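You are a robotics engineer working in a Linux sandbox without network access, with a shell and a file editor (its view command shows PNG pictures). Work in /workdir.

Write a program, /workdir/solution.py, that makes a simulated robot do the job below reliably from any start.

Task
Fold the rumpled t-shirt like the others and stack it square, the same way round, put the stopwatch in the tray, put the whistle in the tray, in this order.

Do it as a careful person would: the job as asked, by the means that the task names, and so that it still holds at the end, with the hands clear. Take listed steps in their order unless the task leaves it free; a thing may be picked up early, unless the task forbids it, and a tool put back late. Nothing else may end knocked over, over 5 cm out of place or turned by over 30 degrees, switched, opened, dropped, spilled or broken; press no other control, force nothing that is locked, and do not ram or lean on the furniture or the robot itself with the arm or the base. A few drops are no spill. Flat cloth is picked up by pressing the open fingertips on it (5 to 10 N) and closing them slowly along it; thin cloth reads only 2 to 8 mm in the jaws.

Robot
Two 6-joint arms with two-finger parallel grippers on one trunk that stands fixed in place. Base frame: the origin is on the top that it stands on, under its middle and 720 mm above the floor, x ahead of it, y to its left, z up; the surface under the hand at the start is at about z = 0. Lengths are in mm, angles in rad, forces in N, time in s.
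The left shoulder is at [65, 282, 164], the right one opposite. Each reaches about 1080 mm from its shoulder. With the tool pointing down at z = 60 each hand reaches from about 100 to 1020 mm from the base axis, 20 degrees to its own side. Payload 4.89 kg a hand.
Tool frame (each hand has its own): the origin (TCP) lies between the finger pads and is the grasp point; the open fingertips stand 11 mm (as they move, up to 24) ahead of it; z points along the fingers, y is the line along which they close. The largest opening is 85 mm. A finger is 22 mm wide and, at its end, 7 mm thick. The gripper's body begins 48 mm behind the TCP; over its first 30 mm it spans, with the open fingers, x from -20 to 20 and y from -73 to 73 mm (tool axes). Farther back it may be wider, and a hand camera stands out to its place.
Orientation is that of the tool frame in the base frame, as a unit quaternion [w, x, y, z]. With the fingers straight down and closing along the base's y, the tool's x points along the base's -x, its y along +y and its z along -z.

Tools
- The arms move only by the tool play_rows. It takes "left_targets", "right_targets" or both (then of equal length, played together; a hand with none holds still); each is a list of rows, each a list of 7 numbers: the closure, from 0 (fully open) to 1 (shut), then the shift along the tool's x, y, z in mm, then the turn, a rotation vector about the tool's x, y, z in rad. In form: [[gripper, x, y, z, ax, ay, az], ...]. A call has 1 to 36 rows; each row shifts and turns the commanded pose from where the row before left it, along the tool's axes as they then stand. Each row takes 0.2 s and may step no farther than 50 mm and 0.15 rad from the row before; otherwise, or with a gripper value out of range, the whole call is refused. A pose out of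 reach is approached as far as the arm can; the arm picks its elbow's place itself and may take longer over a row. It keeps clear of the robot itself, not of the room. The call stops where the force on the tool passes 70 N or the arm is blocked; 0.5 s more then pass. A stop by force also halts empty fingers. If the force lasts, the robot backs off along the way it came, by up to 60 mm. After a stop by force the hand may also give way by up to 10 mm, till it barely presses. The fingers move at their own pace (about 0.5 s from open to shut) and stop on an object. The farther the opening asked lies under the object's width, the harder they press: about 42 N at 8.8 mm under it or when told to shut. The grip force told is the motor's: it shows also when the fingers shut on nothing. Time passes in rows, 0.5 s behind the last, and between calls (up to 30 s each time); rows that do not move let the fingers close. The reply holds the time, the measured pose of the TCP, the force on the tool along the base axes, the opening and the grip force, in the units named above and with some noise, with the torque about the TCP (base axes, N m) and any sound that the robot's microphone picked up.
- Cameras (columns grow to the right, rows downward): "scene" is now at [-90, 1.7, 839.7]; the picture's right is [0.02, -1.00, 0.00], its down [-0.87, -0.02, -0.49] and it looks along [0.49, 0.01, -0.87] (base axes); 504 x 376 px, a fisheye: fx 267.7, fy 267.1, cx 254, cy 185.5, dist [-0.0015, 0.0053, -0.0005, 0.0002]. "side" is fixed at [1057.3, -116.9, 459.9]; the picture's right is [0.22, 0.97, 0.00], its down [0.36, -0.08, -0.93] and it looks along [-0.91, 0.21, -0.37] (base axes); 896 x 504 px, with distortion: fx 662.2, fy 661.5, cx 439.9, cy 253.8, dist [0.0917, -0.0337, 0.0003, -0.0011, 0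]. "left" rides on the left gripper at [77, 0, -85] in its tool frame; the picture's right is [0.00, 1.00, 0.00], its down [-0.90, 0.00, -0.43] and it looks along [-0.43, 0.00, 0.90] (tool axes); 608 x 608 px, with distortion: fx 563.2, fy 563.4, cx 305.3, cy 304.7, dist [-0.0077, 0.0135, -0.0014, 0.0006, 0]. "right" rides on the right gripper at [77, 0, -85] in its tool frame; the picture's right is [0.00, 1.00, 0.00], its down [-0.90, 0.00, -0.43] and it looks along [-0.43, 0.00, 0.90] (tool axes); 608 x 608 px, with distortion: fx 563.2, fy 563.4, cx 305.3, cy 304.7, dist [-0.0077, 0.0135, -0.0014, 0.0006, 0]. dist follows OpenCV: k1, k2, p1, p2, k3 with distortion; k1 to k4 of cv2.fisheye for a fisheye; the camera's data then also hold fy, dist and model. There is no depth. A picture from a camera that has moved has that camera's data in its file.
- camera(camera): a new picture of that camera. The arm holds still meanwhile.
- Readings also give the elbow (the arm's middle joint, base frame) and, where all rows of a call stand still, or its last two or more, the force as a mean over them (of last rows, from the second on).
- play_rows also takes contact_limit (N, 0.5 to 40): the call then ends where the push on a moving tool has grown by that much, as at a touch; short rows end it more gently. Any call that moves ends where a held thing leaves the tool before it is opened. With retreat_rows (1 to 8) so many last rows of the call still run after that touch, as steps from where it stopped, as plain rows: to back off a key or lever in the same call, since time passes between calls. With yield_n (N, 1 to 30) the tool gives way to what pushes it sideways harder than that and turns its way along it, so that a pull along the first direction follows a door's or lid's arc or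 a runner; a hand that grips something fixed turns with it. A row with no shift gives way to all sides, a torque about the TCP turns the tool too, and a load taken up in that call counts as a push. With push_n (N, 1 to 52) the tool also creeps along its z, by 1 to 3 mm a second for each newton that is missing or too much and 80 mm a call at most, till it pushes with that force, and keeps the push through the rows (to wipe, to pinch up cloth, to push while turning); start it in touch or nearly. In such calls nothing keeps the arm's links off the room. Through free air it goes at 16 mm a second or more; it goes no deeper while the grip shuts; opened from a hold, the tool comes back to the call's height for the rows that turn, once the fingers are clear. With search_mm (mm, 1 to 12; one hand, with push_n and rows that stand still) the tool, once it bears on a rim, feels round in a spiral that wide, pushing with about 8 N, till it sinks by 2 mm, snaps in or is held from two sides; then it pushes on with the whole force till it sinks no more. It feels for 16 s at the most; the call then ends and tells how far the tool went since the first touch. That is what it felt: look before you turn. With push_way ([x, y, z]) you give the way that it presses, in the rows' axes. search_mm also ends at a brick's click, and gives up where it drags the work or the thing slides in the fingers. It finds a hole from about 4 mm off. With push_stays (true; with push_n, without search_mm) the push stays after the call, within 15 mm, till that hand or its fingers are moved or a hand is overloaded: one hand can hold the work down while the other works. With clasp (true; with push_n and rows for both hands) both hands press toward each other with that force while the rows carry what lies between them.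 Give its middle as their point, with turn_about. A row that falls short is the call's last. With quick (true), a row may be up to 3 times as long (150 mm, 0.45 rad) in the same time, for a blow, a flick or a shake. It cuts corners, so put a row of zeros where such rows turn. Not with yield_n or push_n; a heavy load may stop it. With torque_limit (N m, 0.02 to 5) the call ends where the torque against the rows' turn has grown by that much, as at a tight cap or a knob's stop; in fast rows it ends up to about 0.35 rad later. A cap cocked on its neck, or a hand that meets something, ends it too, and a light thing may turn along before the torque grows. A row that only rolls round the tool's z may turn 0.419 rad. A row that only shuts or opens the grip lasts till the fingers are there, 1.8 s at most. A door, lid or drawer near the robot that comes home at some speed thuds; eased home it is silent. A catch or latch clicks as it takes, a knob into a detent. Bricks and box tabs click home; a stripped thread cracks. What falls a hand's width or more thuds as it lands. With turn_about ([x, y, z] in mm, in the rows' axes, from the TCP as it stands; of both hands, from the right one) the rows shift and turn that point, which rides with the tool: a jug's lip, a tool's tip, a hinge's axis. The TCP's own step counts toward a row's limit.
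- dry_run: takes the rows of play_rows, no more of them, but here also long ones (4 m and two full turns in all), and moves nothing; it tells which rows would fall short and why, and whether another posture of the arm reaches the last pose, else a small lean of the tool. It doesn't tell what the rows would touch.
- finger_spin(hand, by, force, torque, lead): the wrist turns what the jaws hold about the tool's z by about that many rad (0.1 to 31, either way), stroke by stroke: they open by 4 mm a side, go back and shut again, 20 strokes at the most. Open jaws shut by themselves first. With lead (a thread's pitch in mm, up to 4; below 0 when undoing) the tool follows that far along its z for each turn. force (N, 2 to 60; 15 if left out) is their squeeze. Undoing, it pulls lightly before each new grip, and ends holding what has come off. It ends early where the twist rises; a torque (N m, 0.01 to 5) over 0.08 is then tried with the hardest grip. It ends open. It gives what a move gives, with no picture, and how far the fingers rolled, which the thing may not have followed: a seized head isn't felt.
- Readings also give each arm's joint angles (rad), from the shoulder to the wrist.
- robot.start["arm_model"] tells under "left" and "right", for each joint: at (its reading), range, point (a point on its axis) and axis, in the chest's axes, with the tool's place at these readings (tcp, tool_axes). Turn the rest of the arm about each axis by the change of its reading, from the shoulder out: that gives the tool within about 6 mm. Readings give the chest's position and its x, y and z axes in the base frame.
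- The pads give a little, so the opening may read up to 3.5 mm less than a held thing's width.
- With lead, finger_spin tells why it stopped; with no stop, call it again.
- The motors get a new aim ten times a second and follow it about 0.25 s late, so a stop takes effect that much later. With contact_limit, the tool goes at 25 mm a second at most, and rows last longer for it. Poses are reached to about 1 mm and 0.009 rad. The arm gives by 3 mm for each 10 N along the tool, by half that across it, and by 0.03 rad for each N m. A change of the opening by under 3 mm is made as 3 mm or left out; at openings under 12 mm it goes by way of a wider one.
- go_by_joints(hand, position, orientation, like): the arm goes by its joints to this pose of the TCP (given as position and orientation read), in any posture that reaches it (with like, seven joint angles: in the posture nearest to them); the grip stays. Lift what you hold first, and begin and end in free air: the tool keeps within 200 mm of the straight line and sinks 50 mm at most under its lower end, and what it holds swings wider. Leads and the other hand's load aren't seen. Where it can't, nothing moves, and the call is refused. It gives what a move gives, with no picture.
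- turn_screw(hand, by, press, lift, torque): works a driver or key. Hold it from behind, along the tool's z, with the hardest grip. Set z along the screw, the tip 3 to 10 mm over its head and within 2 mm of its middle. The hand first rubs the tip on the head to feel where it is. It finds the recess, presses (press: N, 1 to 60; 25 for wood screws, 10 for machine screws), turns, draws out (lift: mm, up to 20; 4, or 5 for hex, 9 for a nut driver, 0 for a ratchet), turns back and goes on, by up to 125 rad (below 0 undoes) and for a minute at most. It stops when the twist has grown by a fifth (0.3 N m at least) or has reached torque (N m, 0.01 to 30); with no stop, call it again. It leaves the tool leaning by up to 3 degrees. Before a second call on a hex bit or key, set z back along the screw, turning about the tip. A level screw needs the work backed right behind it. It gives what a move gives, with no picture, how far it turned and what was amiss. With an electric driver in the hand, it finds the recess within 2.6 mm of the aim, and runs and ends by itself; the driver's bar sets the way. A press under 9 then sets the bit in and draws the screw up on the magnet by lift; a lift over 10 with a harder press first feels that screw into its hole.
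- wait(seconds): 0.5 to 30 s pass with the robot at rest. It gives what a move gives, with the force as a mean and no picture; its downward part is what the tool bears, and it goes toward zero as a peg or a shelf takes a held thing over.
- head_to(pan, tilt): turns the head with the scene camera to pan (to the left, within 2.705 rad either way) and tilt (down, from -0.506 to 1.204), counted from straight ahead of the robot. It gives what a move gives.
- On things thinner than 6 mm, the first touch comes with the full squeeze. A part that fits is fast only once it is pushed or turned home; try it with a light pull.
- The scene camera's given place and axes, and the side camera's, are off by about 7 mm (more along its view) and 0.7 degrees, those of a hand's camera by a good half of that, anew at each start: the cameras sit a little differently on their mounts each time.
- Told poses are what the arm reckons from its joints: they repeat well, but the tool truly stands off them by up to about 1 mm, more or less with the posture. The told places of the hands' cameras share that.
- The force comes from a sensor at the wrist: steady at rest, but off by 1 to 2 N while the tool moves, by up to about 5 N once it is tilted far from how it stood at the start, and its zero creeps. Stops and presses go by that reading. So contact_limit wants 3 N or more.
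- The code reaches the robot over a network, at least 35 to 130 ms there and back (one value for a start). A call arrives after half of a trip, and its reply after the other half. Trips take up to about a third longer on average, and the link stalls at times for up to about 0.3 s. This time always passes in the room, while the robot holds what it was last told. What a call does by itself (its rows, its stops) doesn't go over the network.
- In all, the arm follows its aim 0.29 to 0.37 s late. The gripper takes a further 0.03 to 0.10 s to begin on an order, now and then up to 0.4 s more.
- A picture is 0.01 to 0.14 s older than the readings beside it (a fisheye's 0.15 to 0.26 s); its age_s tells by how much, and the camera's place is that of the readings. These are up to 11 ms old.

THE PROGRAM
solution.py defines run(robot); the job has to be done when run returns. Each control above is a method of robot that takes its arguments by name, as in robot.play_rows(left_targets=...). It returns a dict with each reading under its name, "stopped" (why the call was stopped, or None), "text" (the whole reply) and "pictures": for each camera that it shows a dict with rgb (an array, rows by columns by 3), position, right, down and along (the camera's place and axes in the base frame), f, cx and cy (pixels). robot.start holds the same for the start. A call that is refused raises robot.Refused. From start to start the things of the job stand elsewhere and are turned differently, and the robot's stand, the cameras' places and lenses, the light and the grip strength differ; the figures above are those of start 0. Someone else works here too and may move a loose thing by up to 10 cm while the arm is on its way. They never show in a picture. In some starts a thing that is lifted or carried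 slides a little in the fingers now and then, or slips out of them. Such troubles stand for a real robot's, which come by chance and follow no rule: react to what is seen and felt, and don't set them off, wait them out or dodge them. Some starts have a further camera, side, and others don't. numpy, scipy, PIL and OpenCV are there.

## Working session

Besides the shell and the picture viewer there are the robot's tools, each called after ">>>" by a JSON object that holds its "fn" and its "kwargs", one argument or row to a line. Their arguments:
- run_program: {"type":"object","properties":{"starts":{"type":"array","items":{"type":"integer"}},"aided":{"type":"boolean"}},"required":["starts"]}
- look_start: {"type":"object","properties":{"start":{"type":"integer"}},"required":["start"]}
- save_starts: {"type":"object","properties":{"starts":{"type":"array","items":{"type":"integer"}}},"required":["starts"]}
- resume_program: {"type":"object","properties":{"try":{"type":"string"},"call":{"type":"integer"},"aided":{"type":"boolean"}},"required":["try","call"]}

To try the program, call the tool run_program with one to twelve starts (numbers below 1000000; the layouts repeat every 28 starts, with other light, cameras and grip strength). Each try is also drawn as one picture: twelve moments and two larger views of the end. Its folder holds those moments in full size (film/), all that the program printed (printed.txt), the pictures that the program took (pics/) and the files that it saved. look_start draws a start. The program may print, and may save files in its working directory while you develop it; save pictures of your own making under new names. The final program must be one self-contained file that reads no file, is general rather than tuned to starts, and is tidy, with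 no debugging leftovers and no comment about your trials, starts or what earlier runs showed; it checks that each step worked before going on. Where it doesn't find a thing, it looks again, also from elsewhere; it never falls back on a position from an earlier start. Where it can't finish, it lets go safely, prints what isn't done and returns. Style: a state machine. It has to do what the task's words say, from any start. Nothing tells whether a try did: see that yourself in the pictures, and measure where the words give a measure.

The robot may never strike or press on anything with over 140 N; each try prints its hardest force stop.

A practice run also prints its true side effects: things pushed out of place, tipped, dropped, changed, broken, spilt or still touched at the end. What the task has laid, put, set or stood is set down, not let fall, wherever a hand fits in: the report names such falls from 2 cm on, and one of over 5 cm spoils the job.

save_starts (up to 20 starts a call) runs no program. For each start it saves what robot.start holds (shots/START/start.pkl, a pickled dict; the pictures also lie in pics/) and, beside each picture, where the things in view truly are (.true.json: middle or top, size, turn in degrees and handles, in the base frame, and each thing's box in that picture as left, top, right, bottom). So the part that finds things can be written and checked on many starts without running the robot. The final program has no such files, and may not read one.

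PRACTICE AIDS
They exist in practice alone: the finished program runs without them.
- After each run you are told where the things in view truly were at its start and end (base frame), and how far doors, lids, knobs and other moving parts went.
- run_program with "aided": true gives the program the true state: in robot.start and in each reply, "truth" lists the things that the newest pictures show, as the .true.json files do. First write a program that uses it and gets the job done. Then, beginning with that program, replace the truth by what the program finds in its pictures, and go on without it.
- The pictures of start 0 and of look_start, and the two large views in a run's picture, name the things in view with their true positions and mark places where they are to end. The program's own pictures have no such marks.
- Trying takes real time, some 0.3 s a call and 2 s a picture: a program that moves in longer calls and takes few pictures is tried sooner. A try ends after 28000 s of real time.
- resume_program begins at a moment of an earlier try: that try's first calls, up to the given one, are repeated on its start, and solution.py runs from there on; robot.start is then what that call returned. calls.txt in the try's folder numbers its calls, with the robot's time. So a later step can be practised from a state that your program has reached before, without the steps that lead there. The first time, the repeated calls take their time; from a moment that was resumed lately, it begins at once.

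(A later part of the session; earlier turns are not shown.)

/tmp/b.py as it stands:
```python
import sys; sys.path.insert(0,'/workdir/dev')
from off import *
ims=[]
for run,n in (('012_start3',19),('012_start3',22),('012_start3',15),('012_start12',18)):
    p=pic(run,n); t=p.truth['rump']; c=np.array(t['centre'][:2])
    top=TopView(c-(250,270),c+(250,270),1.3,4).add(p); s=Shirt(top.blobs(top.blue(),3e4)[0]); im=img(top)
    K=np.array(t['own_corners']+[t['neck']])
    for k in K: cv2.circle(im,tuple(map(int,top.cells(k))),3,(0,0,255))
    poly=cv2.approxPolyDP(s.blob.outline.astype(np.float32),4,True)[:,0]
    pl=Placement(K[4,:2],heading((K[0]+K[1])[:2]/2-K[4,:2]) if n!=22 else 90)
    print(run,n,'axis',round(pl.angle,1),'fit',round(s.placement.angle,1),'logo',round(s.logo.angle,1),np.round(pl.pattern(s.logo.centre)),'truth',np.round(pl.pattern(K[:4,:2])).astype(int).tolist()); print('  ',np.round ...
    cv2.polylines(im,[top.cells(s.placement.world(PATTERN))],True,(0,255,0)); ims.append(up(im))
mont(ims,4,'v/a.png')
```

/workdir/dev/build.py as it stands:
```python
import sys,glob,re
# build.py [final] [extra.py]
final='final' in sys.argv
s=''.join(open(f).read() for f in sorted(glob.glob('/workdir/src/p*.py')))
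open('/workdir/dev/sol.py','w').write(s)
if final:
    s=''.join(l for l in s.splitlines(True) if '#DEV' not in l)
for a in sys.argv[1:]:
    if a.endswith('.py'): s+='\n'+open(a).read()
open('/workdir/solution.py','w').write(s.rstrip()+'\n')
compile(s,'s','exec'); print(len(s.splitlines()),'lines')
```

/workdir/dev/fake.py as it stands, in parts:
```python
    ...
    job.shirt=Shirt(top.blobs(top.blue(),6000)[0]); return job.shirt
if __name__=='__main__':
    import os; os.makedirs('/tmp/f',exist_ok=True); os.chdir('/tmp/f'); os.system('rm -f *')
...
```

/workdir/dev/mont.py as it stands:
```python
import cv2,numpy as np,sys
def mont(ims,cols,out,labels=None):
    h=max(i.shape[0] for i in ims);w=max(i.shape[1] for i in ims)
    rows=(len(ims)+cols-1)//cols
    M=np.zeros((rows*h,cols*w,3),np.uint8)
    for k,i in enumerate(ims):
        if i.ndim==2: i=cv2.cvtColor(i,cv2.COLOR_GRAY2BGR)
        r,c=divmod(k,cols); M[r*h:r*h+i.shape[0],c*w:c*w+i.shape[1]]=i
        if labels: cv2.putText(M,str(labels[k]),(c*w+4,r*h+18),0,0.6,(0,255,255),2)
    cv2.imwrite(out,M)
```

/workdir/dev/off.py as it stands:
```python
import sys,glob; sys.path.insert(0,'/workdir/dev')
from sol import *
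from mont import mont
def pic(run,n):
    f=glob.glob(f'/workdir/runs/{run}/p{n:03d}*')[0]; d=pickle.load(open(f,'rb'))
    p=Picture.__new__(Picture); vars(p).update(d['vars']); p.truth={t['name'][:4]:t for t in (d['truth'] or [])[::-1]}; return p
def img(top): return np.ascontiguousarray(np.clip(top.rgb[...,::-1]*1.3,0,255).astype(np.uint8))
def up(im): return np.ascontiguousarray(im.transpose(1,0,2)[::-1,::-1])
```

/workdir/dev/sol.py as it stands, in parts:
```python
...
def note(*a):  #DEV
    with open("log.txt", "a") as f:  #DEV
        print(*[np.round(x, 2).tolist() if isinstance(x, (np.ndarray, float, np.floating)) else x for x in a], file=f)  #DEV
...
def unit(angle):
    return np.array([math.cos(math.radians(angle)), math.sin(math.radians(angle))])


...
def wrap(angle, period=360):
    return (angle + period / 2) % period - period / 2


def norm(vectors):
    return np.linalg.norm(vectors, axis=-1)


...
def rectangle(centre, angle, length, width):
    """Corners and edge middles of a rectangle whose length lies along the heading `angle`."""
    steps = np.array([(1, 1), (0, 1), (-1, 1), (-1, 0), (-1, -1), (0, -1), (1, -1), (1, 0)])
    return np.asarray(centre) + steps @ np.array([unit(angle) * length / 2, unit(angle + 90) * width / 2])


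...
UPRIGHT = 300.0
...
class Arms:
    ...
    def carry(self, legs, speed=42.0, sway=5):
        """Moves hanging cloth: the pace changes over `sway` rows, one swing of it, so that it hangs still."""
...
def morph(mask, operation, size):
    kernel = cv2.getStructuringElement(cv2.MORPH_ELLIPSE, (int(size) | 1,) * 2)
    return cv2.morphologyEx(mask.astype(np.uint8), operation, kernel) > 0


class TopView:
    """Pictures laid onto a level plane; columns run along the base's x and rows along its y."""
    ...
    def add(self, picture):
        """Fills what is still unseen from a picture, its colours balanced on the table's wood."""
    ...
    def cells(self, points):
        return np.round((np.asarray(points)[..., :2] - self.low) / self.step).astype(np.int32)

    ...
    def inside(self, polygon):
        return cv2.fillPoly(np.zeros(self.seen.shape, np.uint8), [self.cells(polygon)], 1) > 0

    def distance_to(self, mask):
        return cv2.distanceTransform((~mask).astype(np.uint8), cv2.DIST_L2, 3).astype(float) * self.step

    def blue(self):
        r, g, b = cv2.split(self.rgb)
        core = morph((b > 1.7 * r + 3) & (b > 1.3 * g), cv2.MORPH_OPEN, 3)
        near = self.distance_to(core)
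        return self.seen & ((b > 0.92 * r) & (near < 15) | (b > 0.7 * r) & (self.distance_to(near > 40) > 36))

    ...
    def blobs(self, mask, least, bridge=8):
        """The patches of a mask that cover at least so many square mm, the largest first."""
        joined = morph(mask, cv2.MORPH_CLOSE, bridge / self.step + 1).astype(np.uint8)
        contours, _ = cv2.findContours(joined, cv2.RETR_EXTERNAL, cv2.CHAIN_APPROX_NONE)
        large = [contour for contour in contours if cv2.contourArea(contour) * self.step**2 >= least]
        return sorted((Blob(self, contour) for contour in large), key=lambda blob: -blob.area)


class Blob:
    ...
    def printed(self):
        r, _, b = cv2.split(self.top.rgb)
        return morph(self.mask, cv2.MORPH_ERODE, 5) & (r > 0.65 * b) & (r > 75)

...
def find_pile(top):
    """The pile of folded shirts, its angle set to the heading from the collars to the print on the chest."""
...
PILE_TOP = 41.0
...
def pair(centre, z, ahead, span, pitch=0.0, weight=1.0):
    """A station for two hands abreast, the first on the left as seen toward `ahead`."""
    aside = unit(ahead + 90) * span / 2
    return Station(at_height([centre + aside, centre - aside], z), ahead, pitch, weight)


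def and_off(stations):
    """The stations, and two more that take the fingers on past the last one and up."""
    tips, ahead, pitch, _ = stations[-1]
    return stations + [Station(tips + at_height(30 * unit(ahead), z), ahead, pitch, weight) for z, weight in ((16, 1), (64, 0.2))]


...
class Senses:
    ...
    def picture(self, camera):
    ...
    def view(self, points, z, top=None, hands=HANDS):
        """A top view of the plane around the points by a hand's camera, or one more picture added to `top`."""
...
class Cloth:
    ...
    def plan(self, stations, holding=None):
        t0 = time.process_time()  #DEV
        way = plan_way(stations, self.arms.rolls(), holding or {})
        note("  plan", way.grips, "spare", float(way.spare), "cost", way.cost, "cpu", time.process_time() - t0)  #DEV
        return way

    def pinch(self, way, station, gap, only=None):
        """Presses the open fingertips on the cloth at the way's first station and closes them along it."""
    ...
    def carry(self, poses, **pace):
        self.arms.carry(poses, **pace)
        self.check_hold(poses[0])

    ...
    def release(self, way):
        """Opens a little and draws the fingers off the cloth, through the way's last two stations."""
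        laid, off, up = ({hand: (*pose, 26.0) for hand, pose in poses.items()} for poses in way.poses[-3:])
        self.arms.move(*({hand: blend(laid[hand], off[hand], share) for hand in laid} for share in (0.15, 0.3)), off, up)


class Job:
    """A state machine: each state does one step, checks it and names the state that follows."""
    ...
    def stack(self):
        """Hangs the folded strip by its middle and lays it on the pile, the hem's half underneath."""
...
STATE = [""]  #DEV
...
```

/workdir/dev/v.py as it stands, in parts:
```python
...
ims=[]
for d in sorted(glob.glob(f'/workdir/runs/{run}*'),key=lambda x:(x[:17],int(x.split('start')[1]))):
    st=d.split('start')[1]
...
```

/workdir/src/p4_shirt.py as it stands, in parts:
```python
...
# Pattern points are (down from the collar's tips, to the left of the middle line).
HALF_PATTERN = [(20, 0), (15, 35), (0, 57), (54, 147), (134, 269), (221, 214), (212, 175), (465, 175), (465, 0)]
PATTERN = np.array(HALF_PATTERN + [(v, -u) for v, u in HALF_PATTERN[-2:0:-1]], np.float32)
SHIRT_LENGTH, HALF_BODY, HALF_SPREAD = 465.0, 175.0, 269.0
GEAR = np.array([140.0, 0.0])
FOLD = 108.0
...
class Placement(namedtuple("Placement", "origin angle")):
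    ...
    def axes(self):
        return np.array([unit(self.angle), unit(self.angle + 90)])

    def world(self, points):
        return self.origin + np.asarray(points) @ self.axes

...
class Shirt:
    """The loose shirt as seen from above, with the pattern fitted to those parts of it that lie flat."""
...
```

View /workdir/v/a.png

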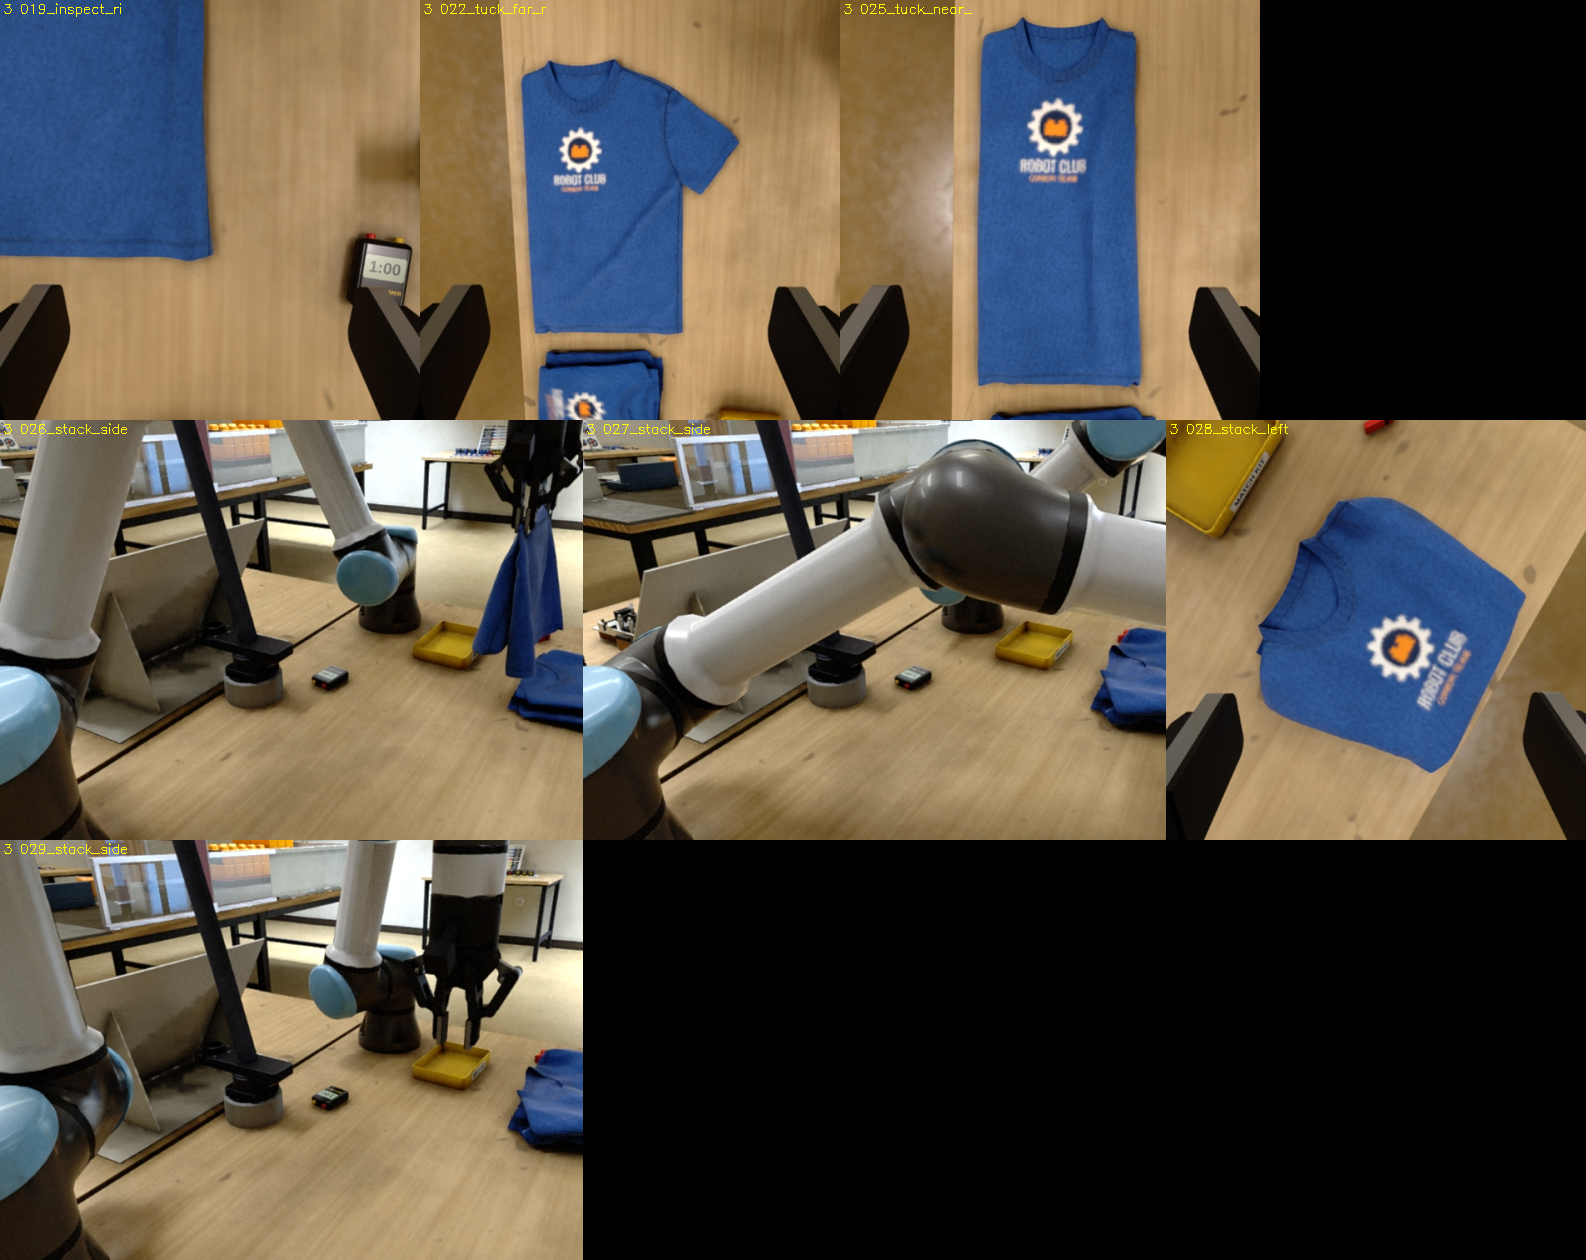

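```bash
cd /workdir && cat > /tmp/c.py <<'E'
import sys; sys.path.insert(0,'/workdir/dev')
from off import *
import os
ims=[]
for d in sorted(glob.glob('runs/012*')):
    for f in sorted(glob.glob(d+'/d*.png')):
        n=int(os.path.basename(f)[1:4]); p=pic(os.path.basename(d),n); t=p.truth.get('rump')
        if not t: continue
        c=np.array(t['centre'][:2])
        top=TopView(c-(350,350),c+(350,350),2,5).add(p); b=top.blobs(top.blue(),6e3)[0]
        r,g,bl=cv2.split(top.rgb)
        pr=b.printed(); white=(pr&(r<1.45*bl)).astype(np.float32)
        radii = norm(np.stack(np.meshgrid(*[np.arange(-24,25)*2]*2), -1))
        gear, beyond = (radii > 21) & (radii < 32), (radii > 39) & (radii < 48)
        L = cv2.filter2D(white, -1, gear / gear.sum() - beyond / beyond.sum())
        if pr.sum()*4>500:
            k=np.unravel_index(L.argmax(),L.shape)
            im=cv2.getRectSubPix(img(top),(90,90),(float(k[1]),float(k[0]))); w=cv2.getRectSubPix((pr*120+white*135).astype(np.uint8),(90,90),(float(k[1]),float(k[0])))
            im=cv2.resize(np.vstack([up(im),up(cv2.merge([w]*3))]),None,fx=1.6,fy=1.6); cv2.putText(im,f'{d[14:]} {n} {L.max():.2f}',(2,12),0,.45,(0,255,255)); ims.append(im)
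mont(ims,12,'v/a.png')
E
python3 /tmp/c.py
```

```text
(no output)
```

View /workdir/v/a.png

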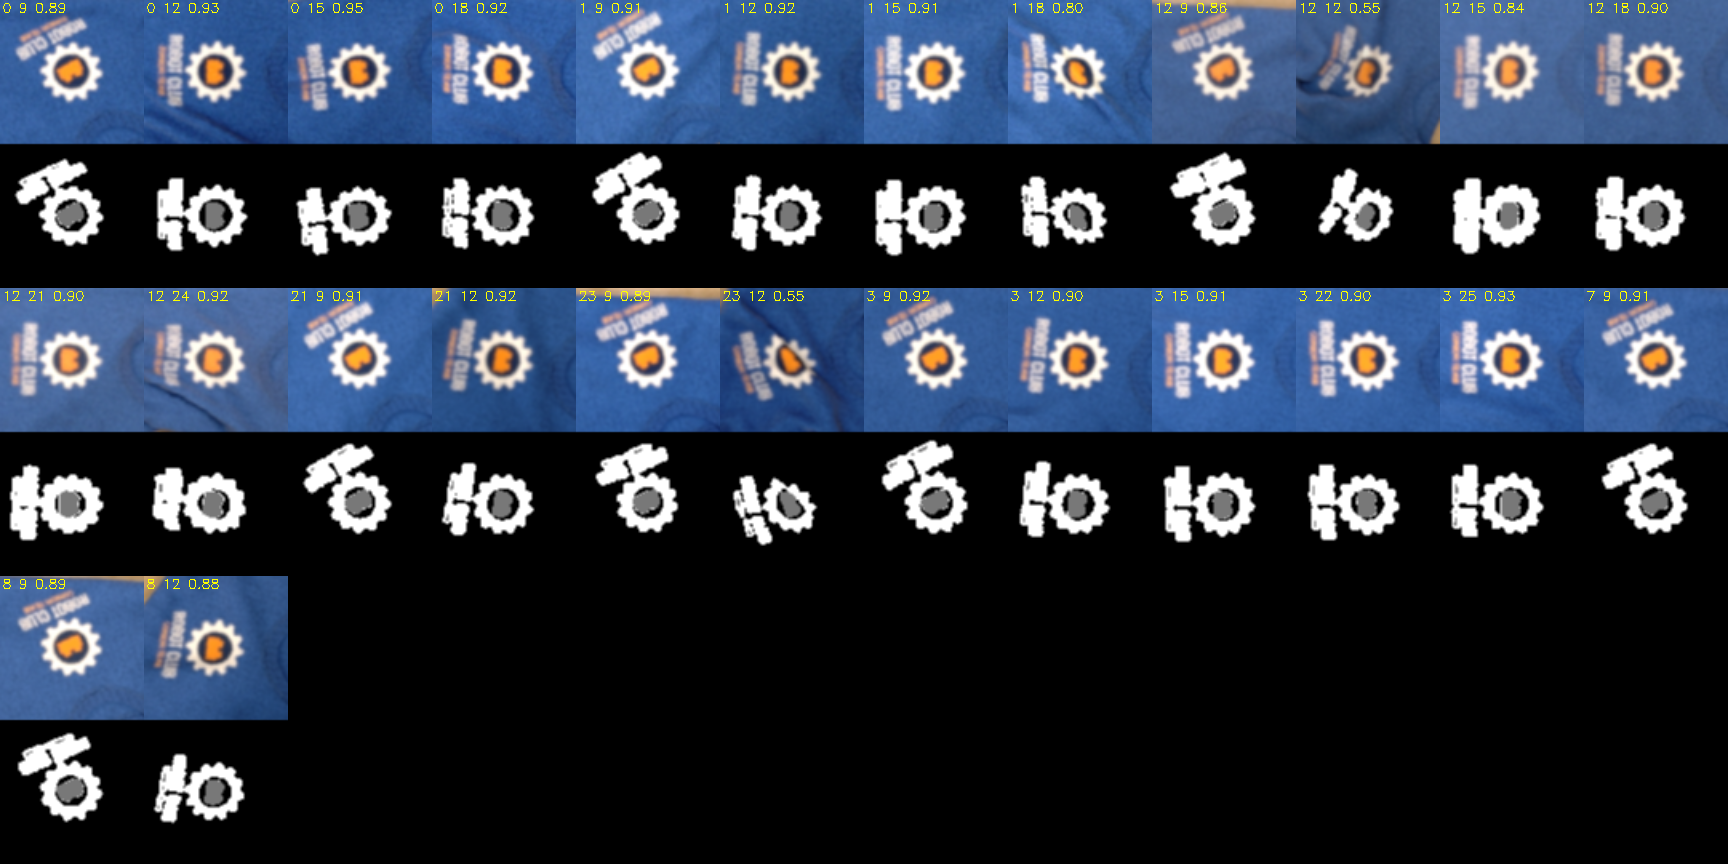

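```bash
cd /workdir && sed -i "s/('012_start3',19)/('012_start3',18)/; s/mont(ims,4/mont(ims,3/; s/('012_start12',18))/('012_start12',18),('012_start1',12),('012_start0',12))/; s/(250,270),c+(250,270),1.3/(280,280),c+(280,280),1.0/" /tmp/b.py && python3 /tmp/b.py
```

```text
012_start3 18 axis 89.8 fit 85.0 logo 82.1 [134.  -8.] truth [[459, -154], [472, 154], [113, 58], [107, -258]]
   [[101, -276], [81, -254], [28, -162], [-3, -75], [-17, -59], [-2, -16], [-3, 23], [-13, 55], [0, 67], [31, 133], [91, 148], [187, 144], [476, 156], [482, 138], [475, 108], [475, -55], [467, -135], [472, -174], [437, -183], [335, -187], [185, -184], [181, -189], [186, -222]]
012_start3 22 axis 90 fit 91.1 logo 87.4 [137. -14.] truth [[474, -75], [472, 161], [119, 249], [119, 23]]
   [[8, -105], [-2, -74], [-13, -62], [-3, -16], [-11, 51], [0, 62], [41, 155], [100, 234], [125, 257], [215, 197], [203, 171], [207, 166], [474, 166], [488, -115], [22, -114]]
012_start3 15 axis 93.6 fit 94.6 logo 89.1 [134. -11.] truth [[465, -140], [458, 140], [130, 250], [119, -42]]
   [[123, 250], [140, 257], [220, 198], [222, 191], [206, 164], [209, 159], [303, 135], [393, 153], [457, 147], [476, 0], [472, -148], [476, -162], [470, -175], [225, -167], [19, -140], [-7, -75], [-19, -60], [-5, -23], [-12, 53], [2, 65], [45, 154]]
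012_start12 18 axis 89.1 fit 84.1 logo 86.9 [129.  -1.] truth [[443, -135], [483, 135], [109, 61], [96, -262]]
   [[100, -264], [30, -163], [-4, -71], [-15, -57], [-3, -30], [2, 1], [0, 33], [-10, 57], [4, 71], [33, 145], [92, 152], [390, 157], [486, 147], [471, -42], [449, -150], [444, -155], [411, -156], [385, -150], [351, -161], [197, -178], [195, -216], [152, -236], [107, -266]]
012_start1 12 axis 88.1 fit 85.5 logo 86.0 [123.   2.] truth [[424, -117], [417, 117], [123, 91], [85, -272]]
   [[90, -274], [29, -158], [-5, -67], [-15, -56], [-5, -38], [4, 3], [3, 35], [-6, 59], [29, 138], [72, 159], [380, 170], [394, 156], [396, 142], [422, 117], [411, 94], [416, 81], [411, 67], [418, 41], [441, 2], [440, -79], [428, -112], [443, -124], [443, -133], [406, -166], [383, -173], [182, -178], [176, -184], [177, -218], [103, -274]]
012_start0 12 axis 89.3 fit 85.4 logo 87.5 [128.   0.] truth [[422, -105], [387, 105], [114, 83], [89, -270]]
   [[17, 132], [51, 143], [183, 158], [225, 132], [242, 143], [312, 166], [339, 142], [398, 127], [393, 85], [403, 67], [396, 52], [400, -29], [396, -55], [429, -91], [444, -129], [397, -157], [344, -173], [295, -180], [181, -177], [177, -182], [184, -215], [114, -275], [97, -278], [36, -164], [0, -75], [-12, -61], [0, -32], [4, -4], [1, 30], [-10, 52], [13, 91]]
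```

View /workdir/v/a.png

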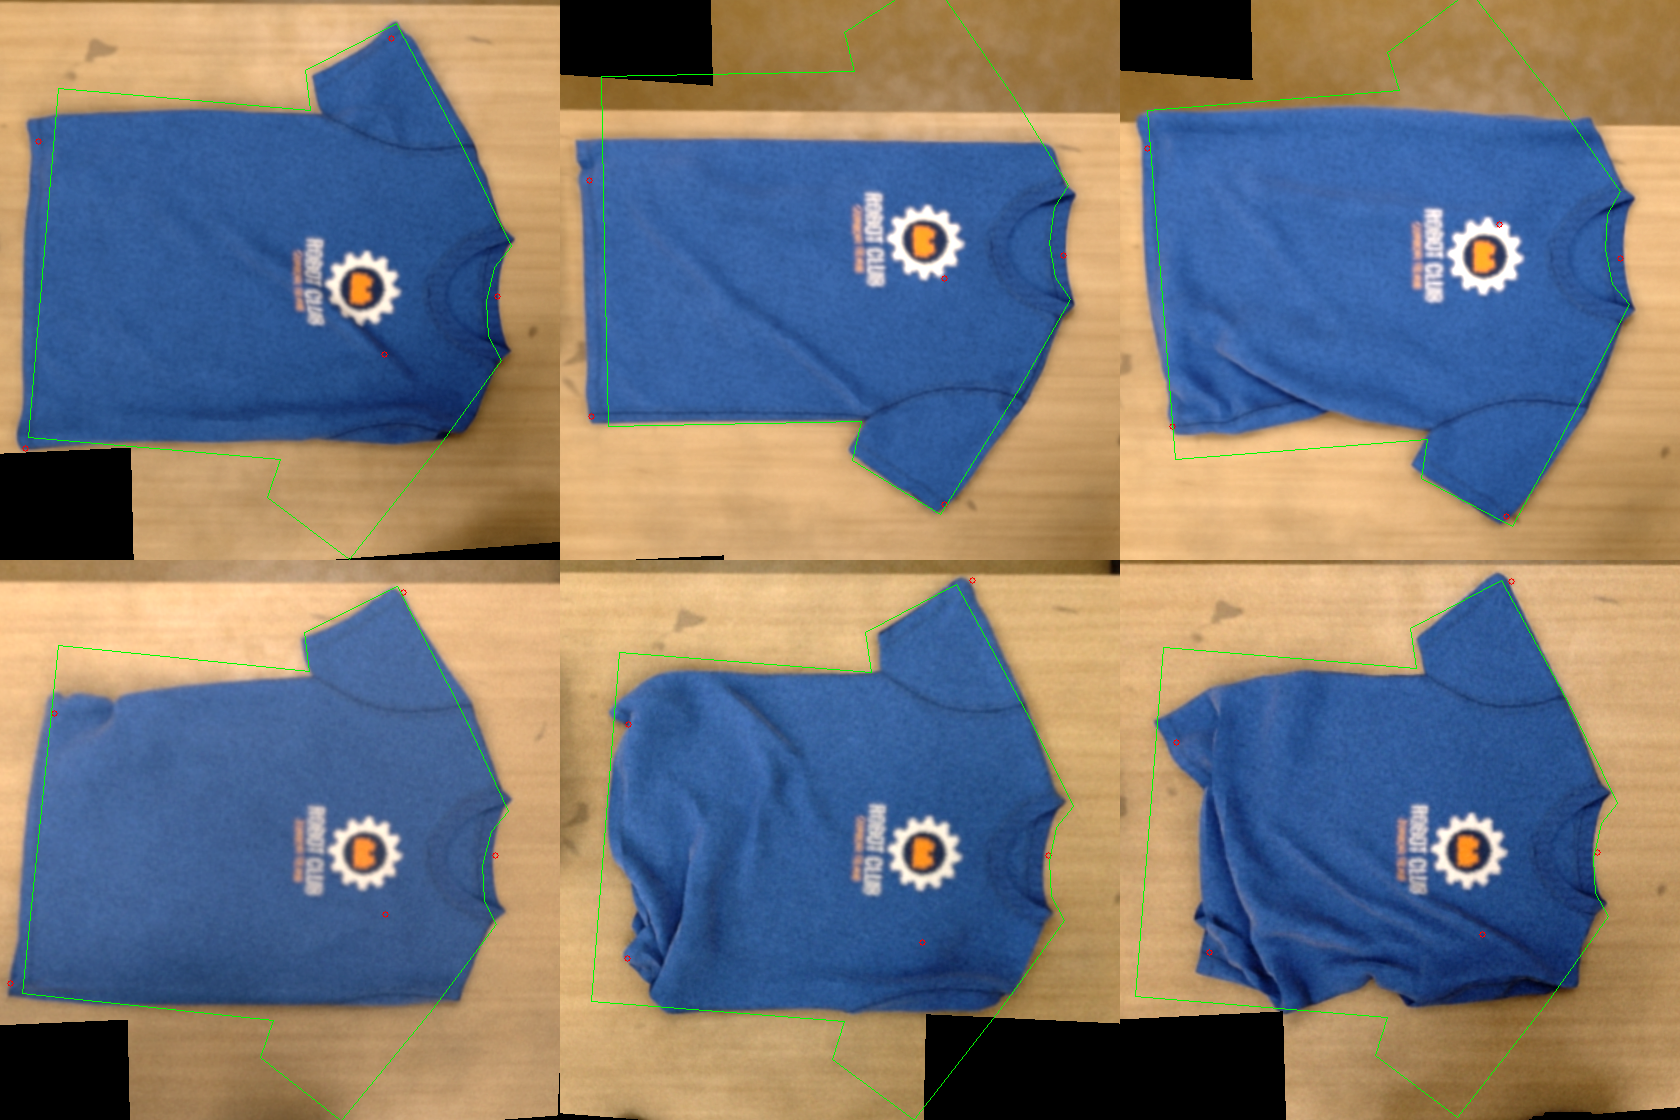

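```bash
cd /workdir && python3 - <<'E'
import re
p='src/p4_shirt.py'; s=open(p).read()
s=s.replace("HALF_PATTERN = [(20, 0), (15, 35), (0, 57), (54, 147), (134, 269), (221, 214), (212, 175), (465, 175), (465, 0)]",
"HALF_PATTERN = [(12, 0), (10, 32), (0, 57), (13, 72), (49, 158), (126, 268), (214, 209), (208, 172), (482, 170), (482, 0)]")
s=s.replace("465.0, 175.0, 269.0","482.0, 171.0, 268.0").replace("[140.0, 0.0]","[145.0, 0.0]")
open(p,'w').write(s)
E
python3 dev/build.py; cat > dev/refit.py <<'E'
"""refit.py RUNPREFIX [starts]: refits the pattern on the recorded shirt pictures"""
import sys; sys.path.insert(0,'/workdir/dev')
from off import *
import os
def shirts(run,only=None):
    for d in sorted(glob.glob(f'/workdir/runs/{run}*')):
        st=d.split('start')[1]
        if only and st not in only: continue
        b=os.path.basename(d); p=pic(b,2); pile=None
        c=p.eye+p.axes[2]*(30-p.eye[2])/p.axes[2,2]; pile=find_pile(TopView(c[:2]-300,c[:2]+300,2,30).add(p))
        for f in sorted(glob.glob(d+'/d*.png')):
            n=int(os.path.basename(f)[1:4]); state=os.path.basename(f)[5:-4]; ns=[n]
            while any('side' not in g and 'scene' not in g for g in glob.glob(f'{d}/p{ns[0]-1:03d}_{state}*')): ns.insert(0,ns[0]-1)
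            top=TopView((0,-800),(900,500),2,5)
            for k in ns: p=pic(b,k); top.add(p)
            off=top.distance_to(top.inside(pile.outline))>14
            yield st,n,state,Shirt(top.blobs(morph(top.blue()&off,cv2.MORPH_OPEN,3),6e3)[0]),p
if __name__=='__main__':
    ims=[]
    for st,n,state,s,p in shirts(sys.argv[1],sys.argv[2].split(',') if len(sys.argv)>2 else None):
        if s.blob.area<60000: continue
        top=s.blob.top; im=img(top); cv2.polylines(im,[top.cells(s.placement.world(PATTERN))],True,(0,255,0))
        c=top.cells(s.blob.centre); im=up(cv2.getRectSubPix(im,(260,300),(float(c[0]),float(c[1]))))
        cv2.putText(im,f'{st} {n} {state} {s.match:.2f} {s.blob.area/1000:.0f}',(2,12),0,.45,(0,255,255)); ims.append(im)
    mont(ims,6,'/workdir/v/a.png')
E
python3 dev/refit.py 012
```

```text
1136 lines
```

View /workdir/v/a.png

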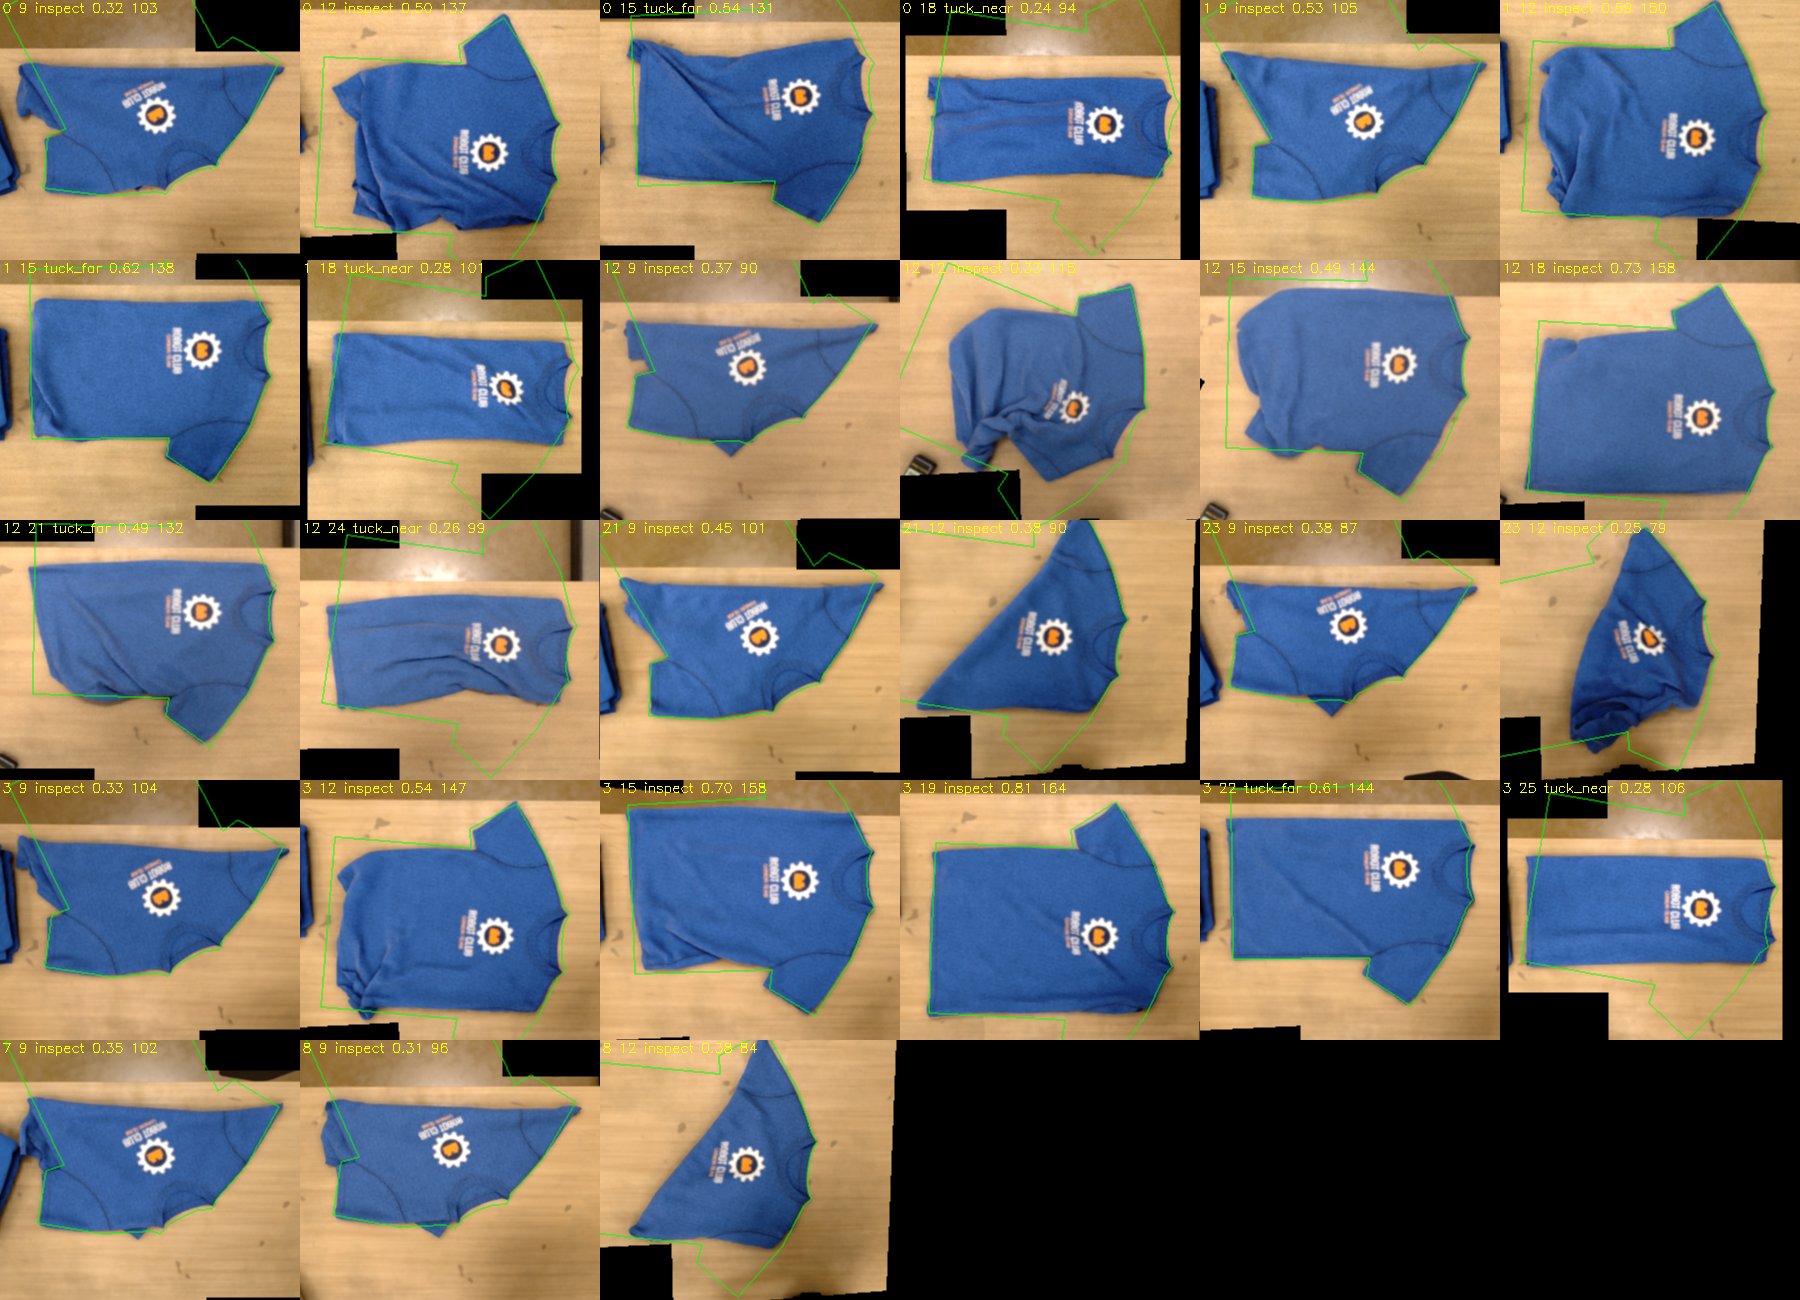

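```bash
cd /workdir && tail -18 runs/012_start3/calls.txt | cut -c1-150; cat > dev/s1.py <<'E'
def tr(job,tag):
    job.senses.picture("side")
    for t in job.senses.truth or []:
        if "rumpled" in t["name"]:
            K=np.array(t["own_corners"]); note("  T",tag,"hem apart",float(norm(K[0]-K[1])),K.astype(int).tolist(),t["neck"],t["top_z"],t["corners"])
def run(robot):
    STATE[0]="stack"
    job=Job(robot); cloth=job.cloth
    pc,pa=np.array([527.,263]),2.0
    start=90.; centre=np.array([541.9,-127.2])+V["mid"]*unit(start); span=V["span"]; hs=span+V["taut"]
    turn,hang=wrap(pa-start),pc-V["back"]*unit(pa)
    st=[pair(centre,2,start,span,0,UPRIGHT)]
    st+=[pair(centre+V["peel"]*k*unit(start),z,start,hs,0,.5) for k,z in ((.4,130),(1,270))]
    c2=centre+V["peel"]*unit(start)
    st+=[pair(c2+(hang-c2)*share,z,start+turn*turned,hs,0,.5) for share,turned,z in ((.5,.55,310),(1,1,305))]
    st+=[pair(pc+far*unit(pa),PILE_TOP+z,pa,span+8,pitch,w) for far,z,pitch,w in V["lay"]]
    way=cloth.plan(and_off(st))
    cloth.pinch(way,st[0],V["gap"])
    cloth.carry(way.poses[1:5],speed=36,sway=4); tr(job,"hang"); job.senses.picture("scene")
    cloth.carry(way.poses[5:-2],speed=26,sway=2)
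    cloth.release(way); tr(job,"end")
    job.senses.view(rectangle(pc,pa,320,300),55)
E
(cat dev/s1.py; echo 'V=dict(mid=6,span=136,taut=0,peel=0,gap=50,back=115,lay=((-100,235,0,.5),(10,115,-15,1),(90,30,-40,2),(114,16,-40,4)))') > /tmp/x.py; python3 dev/build.py /tmp/x.py
```

```text
94 204.0 s camera
95 207.0 s play_rows
96 207.1 s camera
97 209.6 s play_rows
98 212.5 s play_rows
99 212.6 s camera
100 217.9 s play_rows
101 219.3 s play_rows
102 220.3 s play_rows
103 222.8 s play_rows
104 228.4 s play_rows
105 228.5 s camera
106 233.4 s play_rows
107 233.5 s camera
108 235.5 s play_rows
109 238.1 s play_rows
110 238.2 s camera
111 238.5 s camera
1160 lines
```

>>> {"fn": "resume_program", "kwargs": {
  "try": "012_start3",
  "call": 99,
  "aided": true
}}

```text
start 3: the program ran to its end; ended at 237 s after 11 calls; force stops 0; side effects: none; picture: runs/013_start3/film.png
truly, at the start (base frame, mm): rumpled team t-shirt middle [352.0, -155.0, 26.0], its own corners (two of the hem, then the upper outer ends) [[405.0, -128.0, 6.0], [382.0, -177.0, 2.0], [339.0, -123.0, 1.0], [365.0, -301.0, 7.0]], the middle of its top edge [315.0, -197.0, 2.0], 21% lying open; stopwatch middle [95.0, 99.0, 10.0], turned 172.0 degrees; match tray top [246.0, 340.0, 4.0], turned 88.0 degrees; whistle middle [397.0, 486.0, 9.0], turned -125.0 degrees; folded team t-shirt middle [526.0, 261.0, 31.0], turned 93.0 degrees; folded team t-shirt middle [517.0, 256.0, 10.0], turned 90.0 degrees
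truly, at the end (base frame, mm): rumpled team t-shirt middle [553.0, 265.0, 55.0], its own corners (two of the hem, then the upper outer ends) [[461.0, 177.0, 43.0], [478.0, 357.0, 51.0], [498.0, 301.0, 46.0], [512.0, 252.0, 53.0]], the middle of its top edge [417.0, 260.0, 43.0], 31% lying open; stopwatch middle [95.0, 99.0, 10.0], turned 172.0 degrees; match tray top [246.0, 340.0, 4.0], turned 88.0 degrees; whistle middle [397.0, 486.0, 9.0], turned -125.0 degrees; folded team t-shirt middle [528.0, 266.0, 31.0], turned 91.0 degrees; folded team t-shirt middle [520.0, 253.0, 10.0], turned 89.0 degrees
```

```bash
cd /workdir; cat runs/013*/log.txt | cut -c1-330; X0=400 X1=896 python3 dev/v.py 013 'p*.pkl' 400
```

```text
  plan (('left', 1), ('right', 0)) spare 16.9 cost 9.14 cpu 1.1
  rows 12 t 217.8 | l [469.0, -122.0, 84.0] [-0.4, -0.1, 1.2] 50.5 | r [612.0, -121.0, 84.0] [-0.3, 0.1, -0.3] 50.5
  rows 3 t 219.2 | l [470.0, -122.0, 27.0] [0.2, -0.1, 6.9] 50.8 | r [612.0, -121.0, 26.0] [-1.6, -0.2, 4.7] 50.8
  rows 7 t 222.1 | l [469.0, -122.0, 31.0] [0.5, -1.4, 1.5] 6.3 | r [613.0, -121.0, 30.0] [0.1, 0.6, -0.1] 6.3
  rows 24 t 227.6 | l [410.0, 332.0, 331.0] [0.4, -0.9, 0.7] 5.9 | r [413.0, 186.0, 331.0] [-0.1, -0.2, -0.8] 6.3
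  picture 1 side [563.0, -618.0, 476.0]
  T hang hem apart 152.41 [[425, 175, 91], [436, 327, 89], [425, 268, 149], [420, 251, 165]] [378.0, 255.0, 84.0] 332.0 [[474.0, 356.0, 94.0], [341.0, 358.0, 114.0], [368.0, 154.0, 110.0], [451.0, 154.0, 103.0]]
  picture 2 scene [-93.0, 0.0, 837.0]
  rows 16 t 232.1 | l [655.0, 340.0, 79.0] [0.8, -1.3, 0.5] 5.3 | r [652.0, 185.0, 83.0] [-0.4, 0.8, -0.8] 5.9
  rows 6 t 234.0 | l [685.0, 341.0, 142.0] [1.0, 0.9, -0.3] 26.4 | r [672.0, 191.0, 146.0] [-0.3, -0.2, -0.1] 26.1
  picture 3 side [563.0, -618.0, 476.0]
  T end hem apart 180.98 [[461, 177, 43], [478, 357, 51], [498, 301, 46], [512, 252, 53]] [417.0, 260.0, 43.0] 84.0 [[655.0, 156.0, 58.0], [650.0, 364.0, 71.0], [431.0, 369.0, 62.0], [446.0, 141.0, 45.0]]
  rows 9 t 236.8 | l [544.0, 234.0, 374.0] [1.0, -0.8, -0.6] 85.1 | r [380.0, -64.0, 258.0] [-0.1, 0.7, -0.5] 26.1
  picture 4 left [527.0, 263.0, 483.0]
4
```

View /workdir/v/a.png

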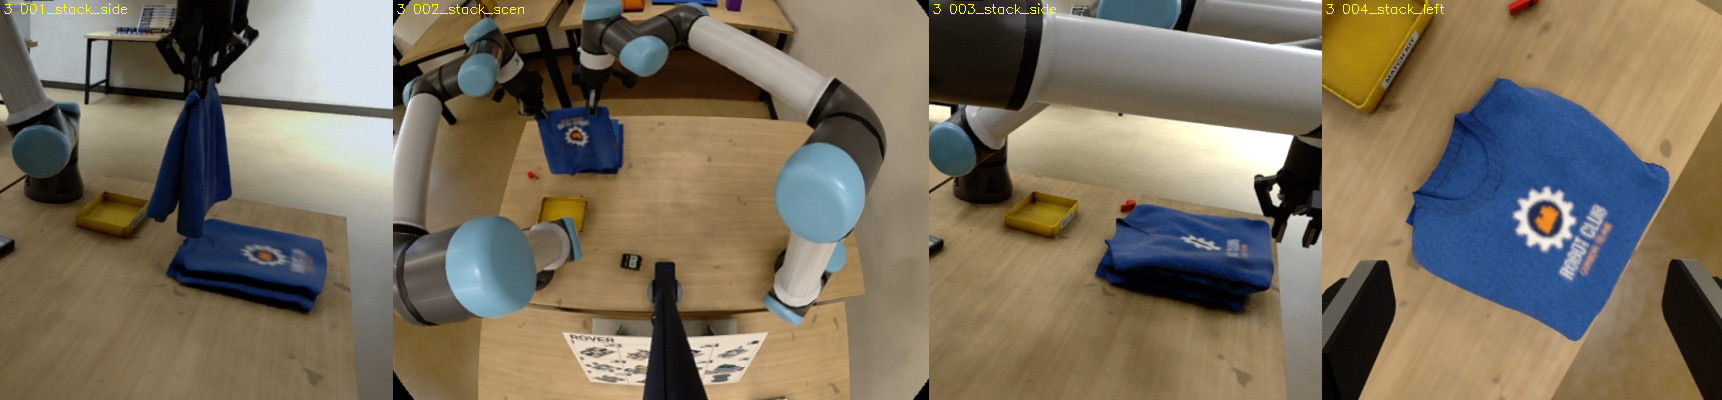

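```bash
cd /workdir && cat > dev/sv.sh <<'E'
(cat dev/s1.py; echo 'V=dict(mid=6,span=136,taut=0,peel=0,gap=50,back=115,lay=((-100,235,0,.5),(10,115,-15,1),(90,30,-40,2),(114,16,-40,4)))'; echo "V.update($1)") > /tmp/x.py; python3 dev/build.py /tmp/x.py; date
E
sh dev/sv.sh 'taut=-16'
```

```text
1161 lines
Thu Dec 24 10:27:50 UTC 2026
```

>>> {"fn": "resume_program", "kwargs": {
  "try": "012_start3",
  "call": 99,
  "aided": true
}}

```text
start 3: the program ran to its end; ended at 243 s after 11 calls; force stops 0; side effects: none; picture: runs/014_start3/film.png
truly, at the start (base frame, mm): rumpled team t-shirt middle [352.0, -155.0, 26.0], its own corners (two of the hem, then the upper outer ends) [[405.0, -128.0, 6.0], [382.0, -177.0, 2.0], [339.0, -123.0, 1.0], [365.0, -301.0, 7.0]], the middle of its top edge [315.0, -197.0, 2.0], 21% lying open; stopwatch middle [95.0, 99.0, 10.0], turned 172.0 degrees; match tray top [246.0, 340.0, 4.0], turned 88.0 degrees; whistle middle [397.0, 486.0, 9.0], turned -125.0 degrees; folded team t-shirt middle [526.0, 261.0, 31.0], turned 93.0 degrees; folded team t-shirt middle [517.0, 256.0, 10.0], turned 90.0 degrees
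truly, at the end (base frame, mm): rumpled team t-shirt middle [554.0, 266.0, 55.0], its own corners (two of the hem, then the upper outer ends) [[458.0, 176.0, 45.0], [476.0, 375.0, 38.0], [489.0, 311.0, 46.0], [512.0, 251.0, 54.0]], the middle of its top edge [418.0, 261.0, 43.0], 31% lying open; stopwatch middle [95.0, 99.0, 10.0], turned 172.0 degrees; match tray top [246.0, 340.0, 4.0], turned 88.0 degrees; whistle middle [397.0, 486.0, 9.0], turned -125.0 degrees; folded team t-shirt middle [528.0, 266.0, 31.0], turned 91.0 degrees; folded team t-shirt middle [520.0, 253.0, 10.0], turned 89.0 degrees
```

```bash
cd /workdir && sh dev/sv.sh 'span=108,taut=10'
```

```text
1161 lines
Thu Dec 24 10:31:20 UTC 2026
```

>>> {"fn": "resume_program", "kwargs": {
  "try": "012_start3",
  "call": 99,
  "aided": true
}}

```text
start 3: the program ran to its end; ended at 242 s after 11 calls; force stops 0; side effects: none; picture: runs/015_start3/film.png
truly, at the start (base frame, mm): rumpled team t-shirt middle [352.0, -155.0, 26.0], its own corners (two of the hem, then the upper outer ends) [[405.0, -128.0, 6.0], [382.0, -177.0, 2.0], [339.0, -123.0, 1.0], [365.0, -301.0, 7.0]], the middle of its top edge [315.0, -197.0, 2.0], 21% lying open; stopwatch middle [95.0, 99.0, 10.0], turned 172.0 degrees; match tray top [246.0, 340.0, 4.0], turned 88.0 degrees; whistle middle [397.0, 486.0, 9.0], turned -125.0 degrees; folded team t-shirt middle [526.0, 261.0, 31.0], turned 93.0 degrees; folded team t-shirt middle [517.0, 256.0, 10.0], turned 90.0 degrees
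truly, at the end (base frame, mm): rumpled team t-shirt middle [550.0, 265.0, 57.0], its own corners (two of the hem, then the upper outer ends) [[465.0, 182.0, 43.0], [477.0, 333.0, 64.0], [516.0, 288.0, 48.0], [492.0, 245.0, 52.0]], the middle of its top edge [416.0, 266.0, 43.0], 31% lying open; stopwatch middle [95.0, 99.0, 10.0], turned 172.0 degrees; match tray top [246.0, 340.0, 4.0], turned 88.0 degrees; whistle middle [397.0, 486.0, 9.0], turned -125.0 degrees; folded team t-shirt middle [528.0, 266.0, 31.0], turned 91.0 degrees; folded team t-shirt middle [520.0, 253.0, 10.0], turned 89.0 degrees
```

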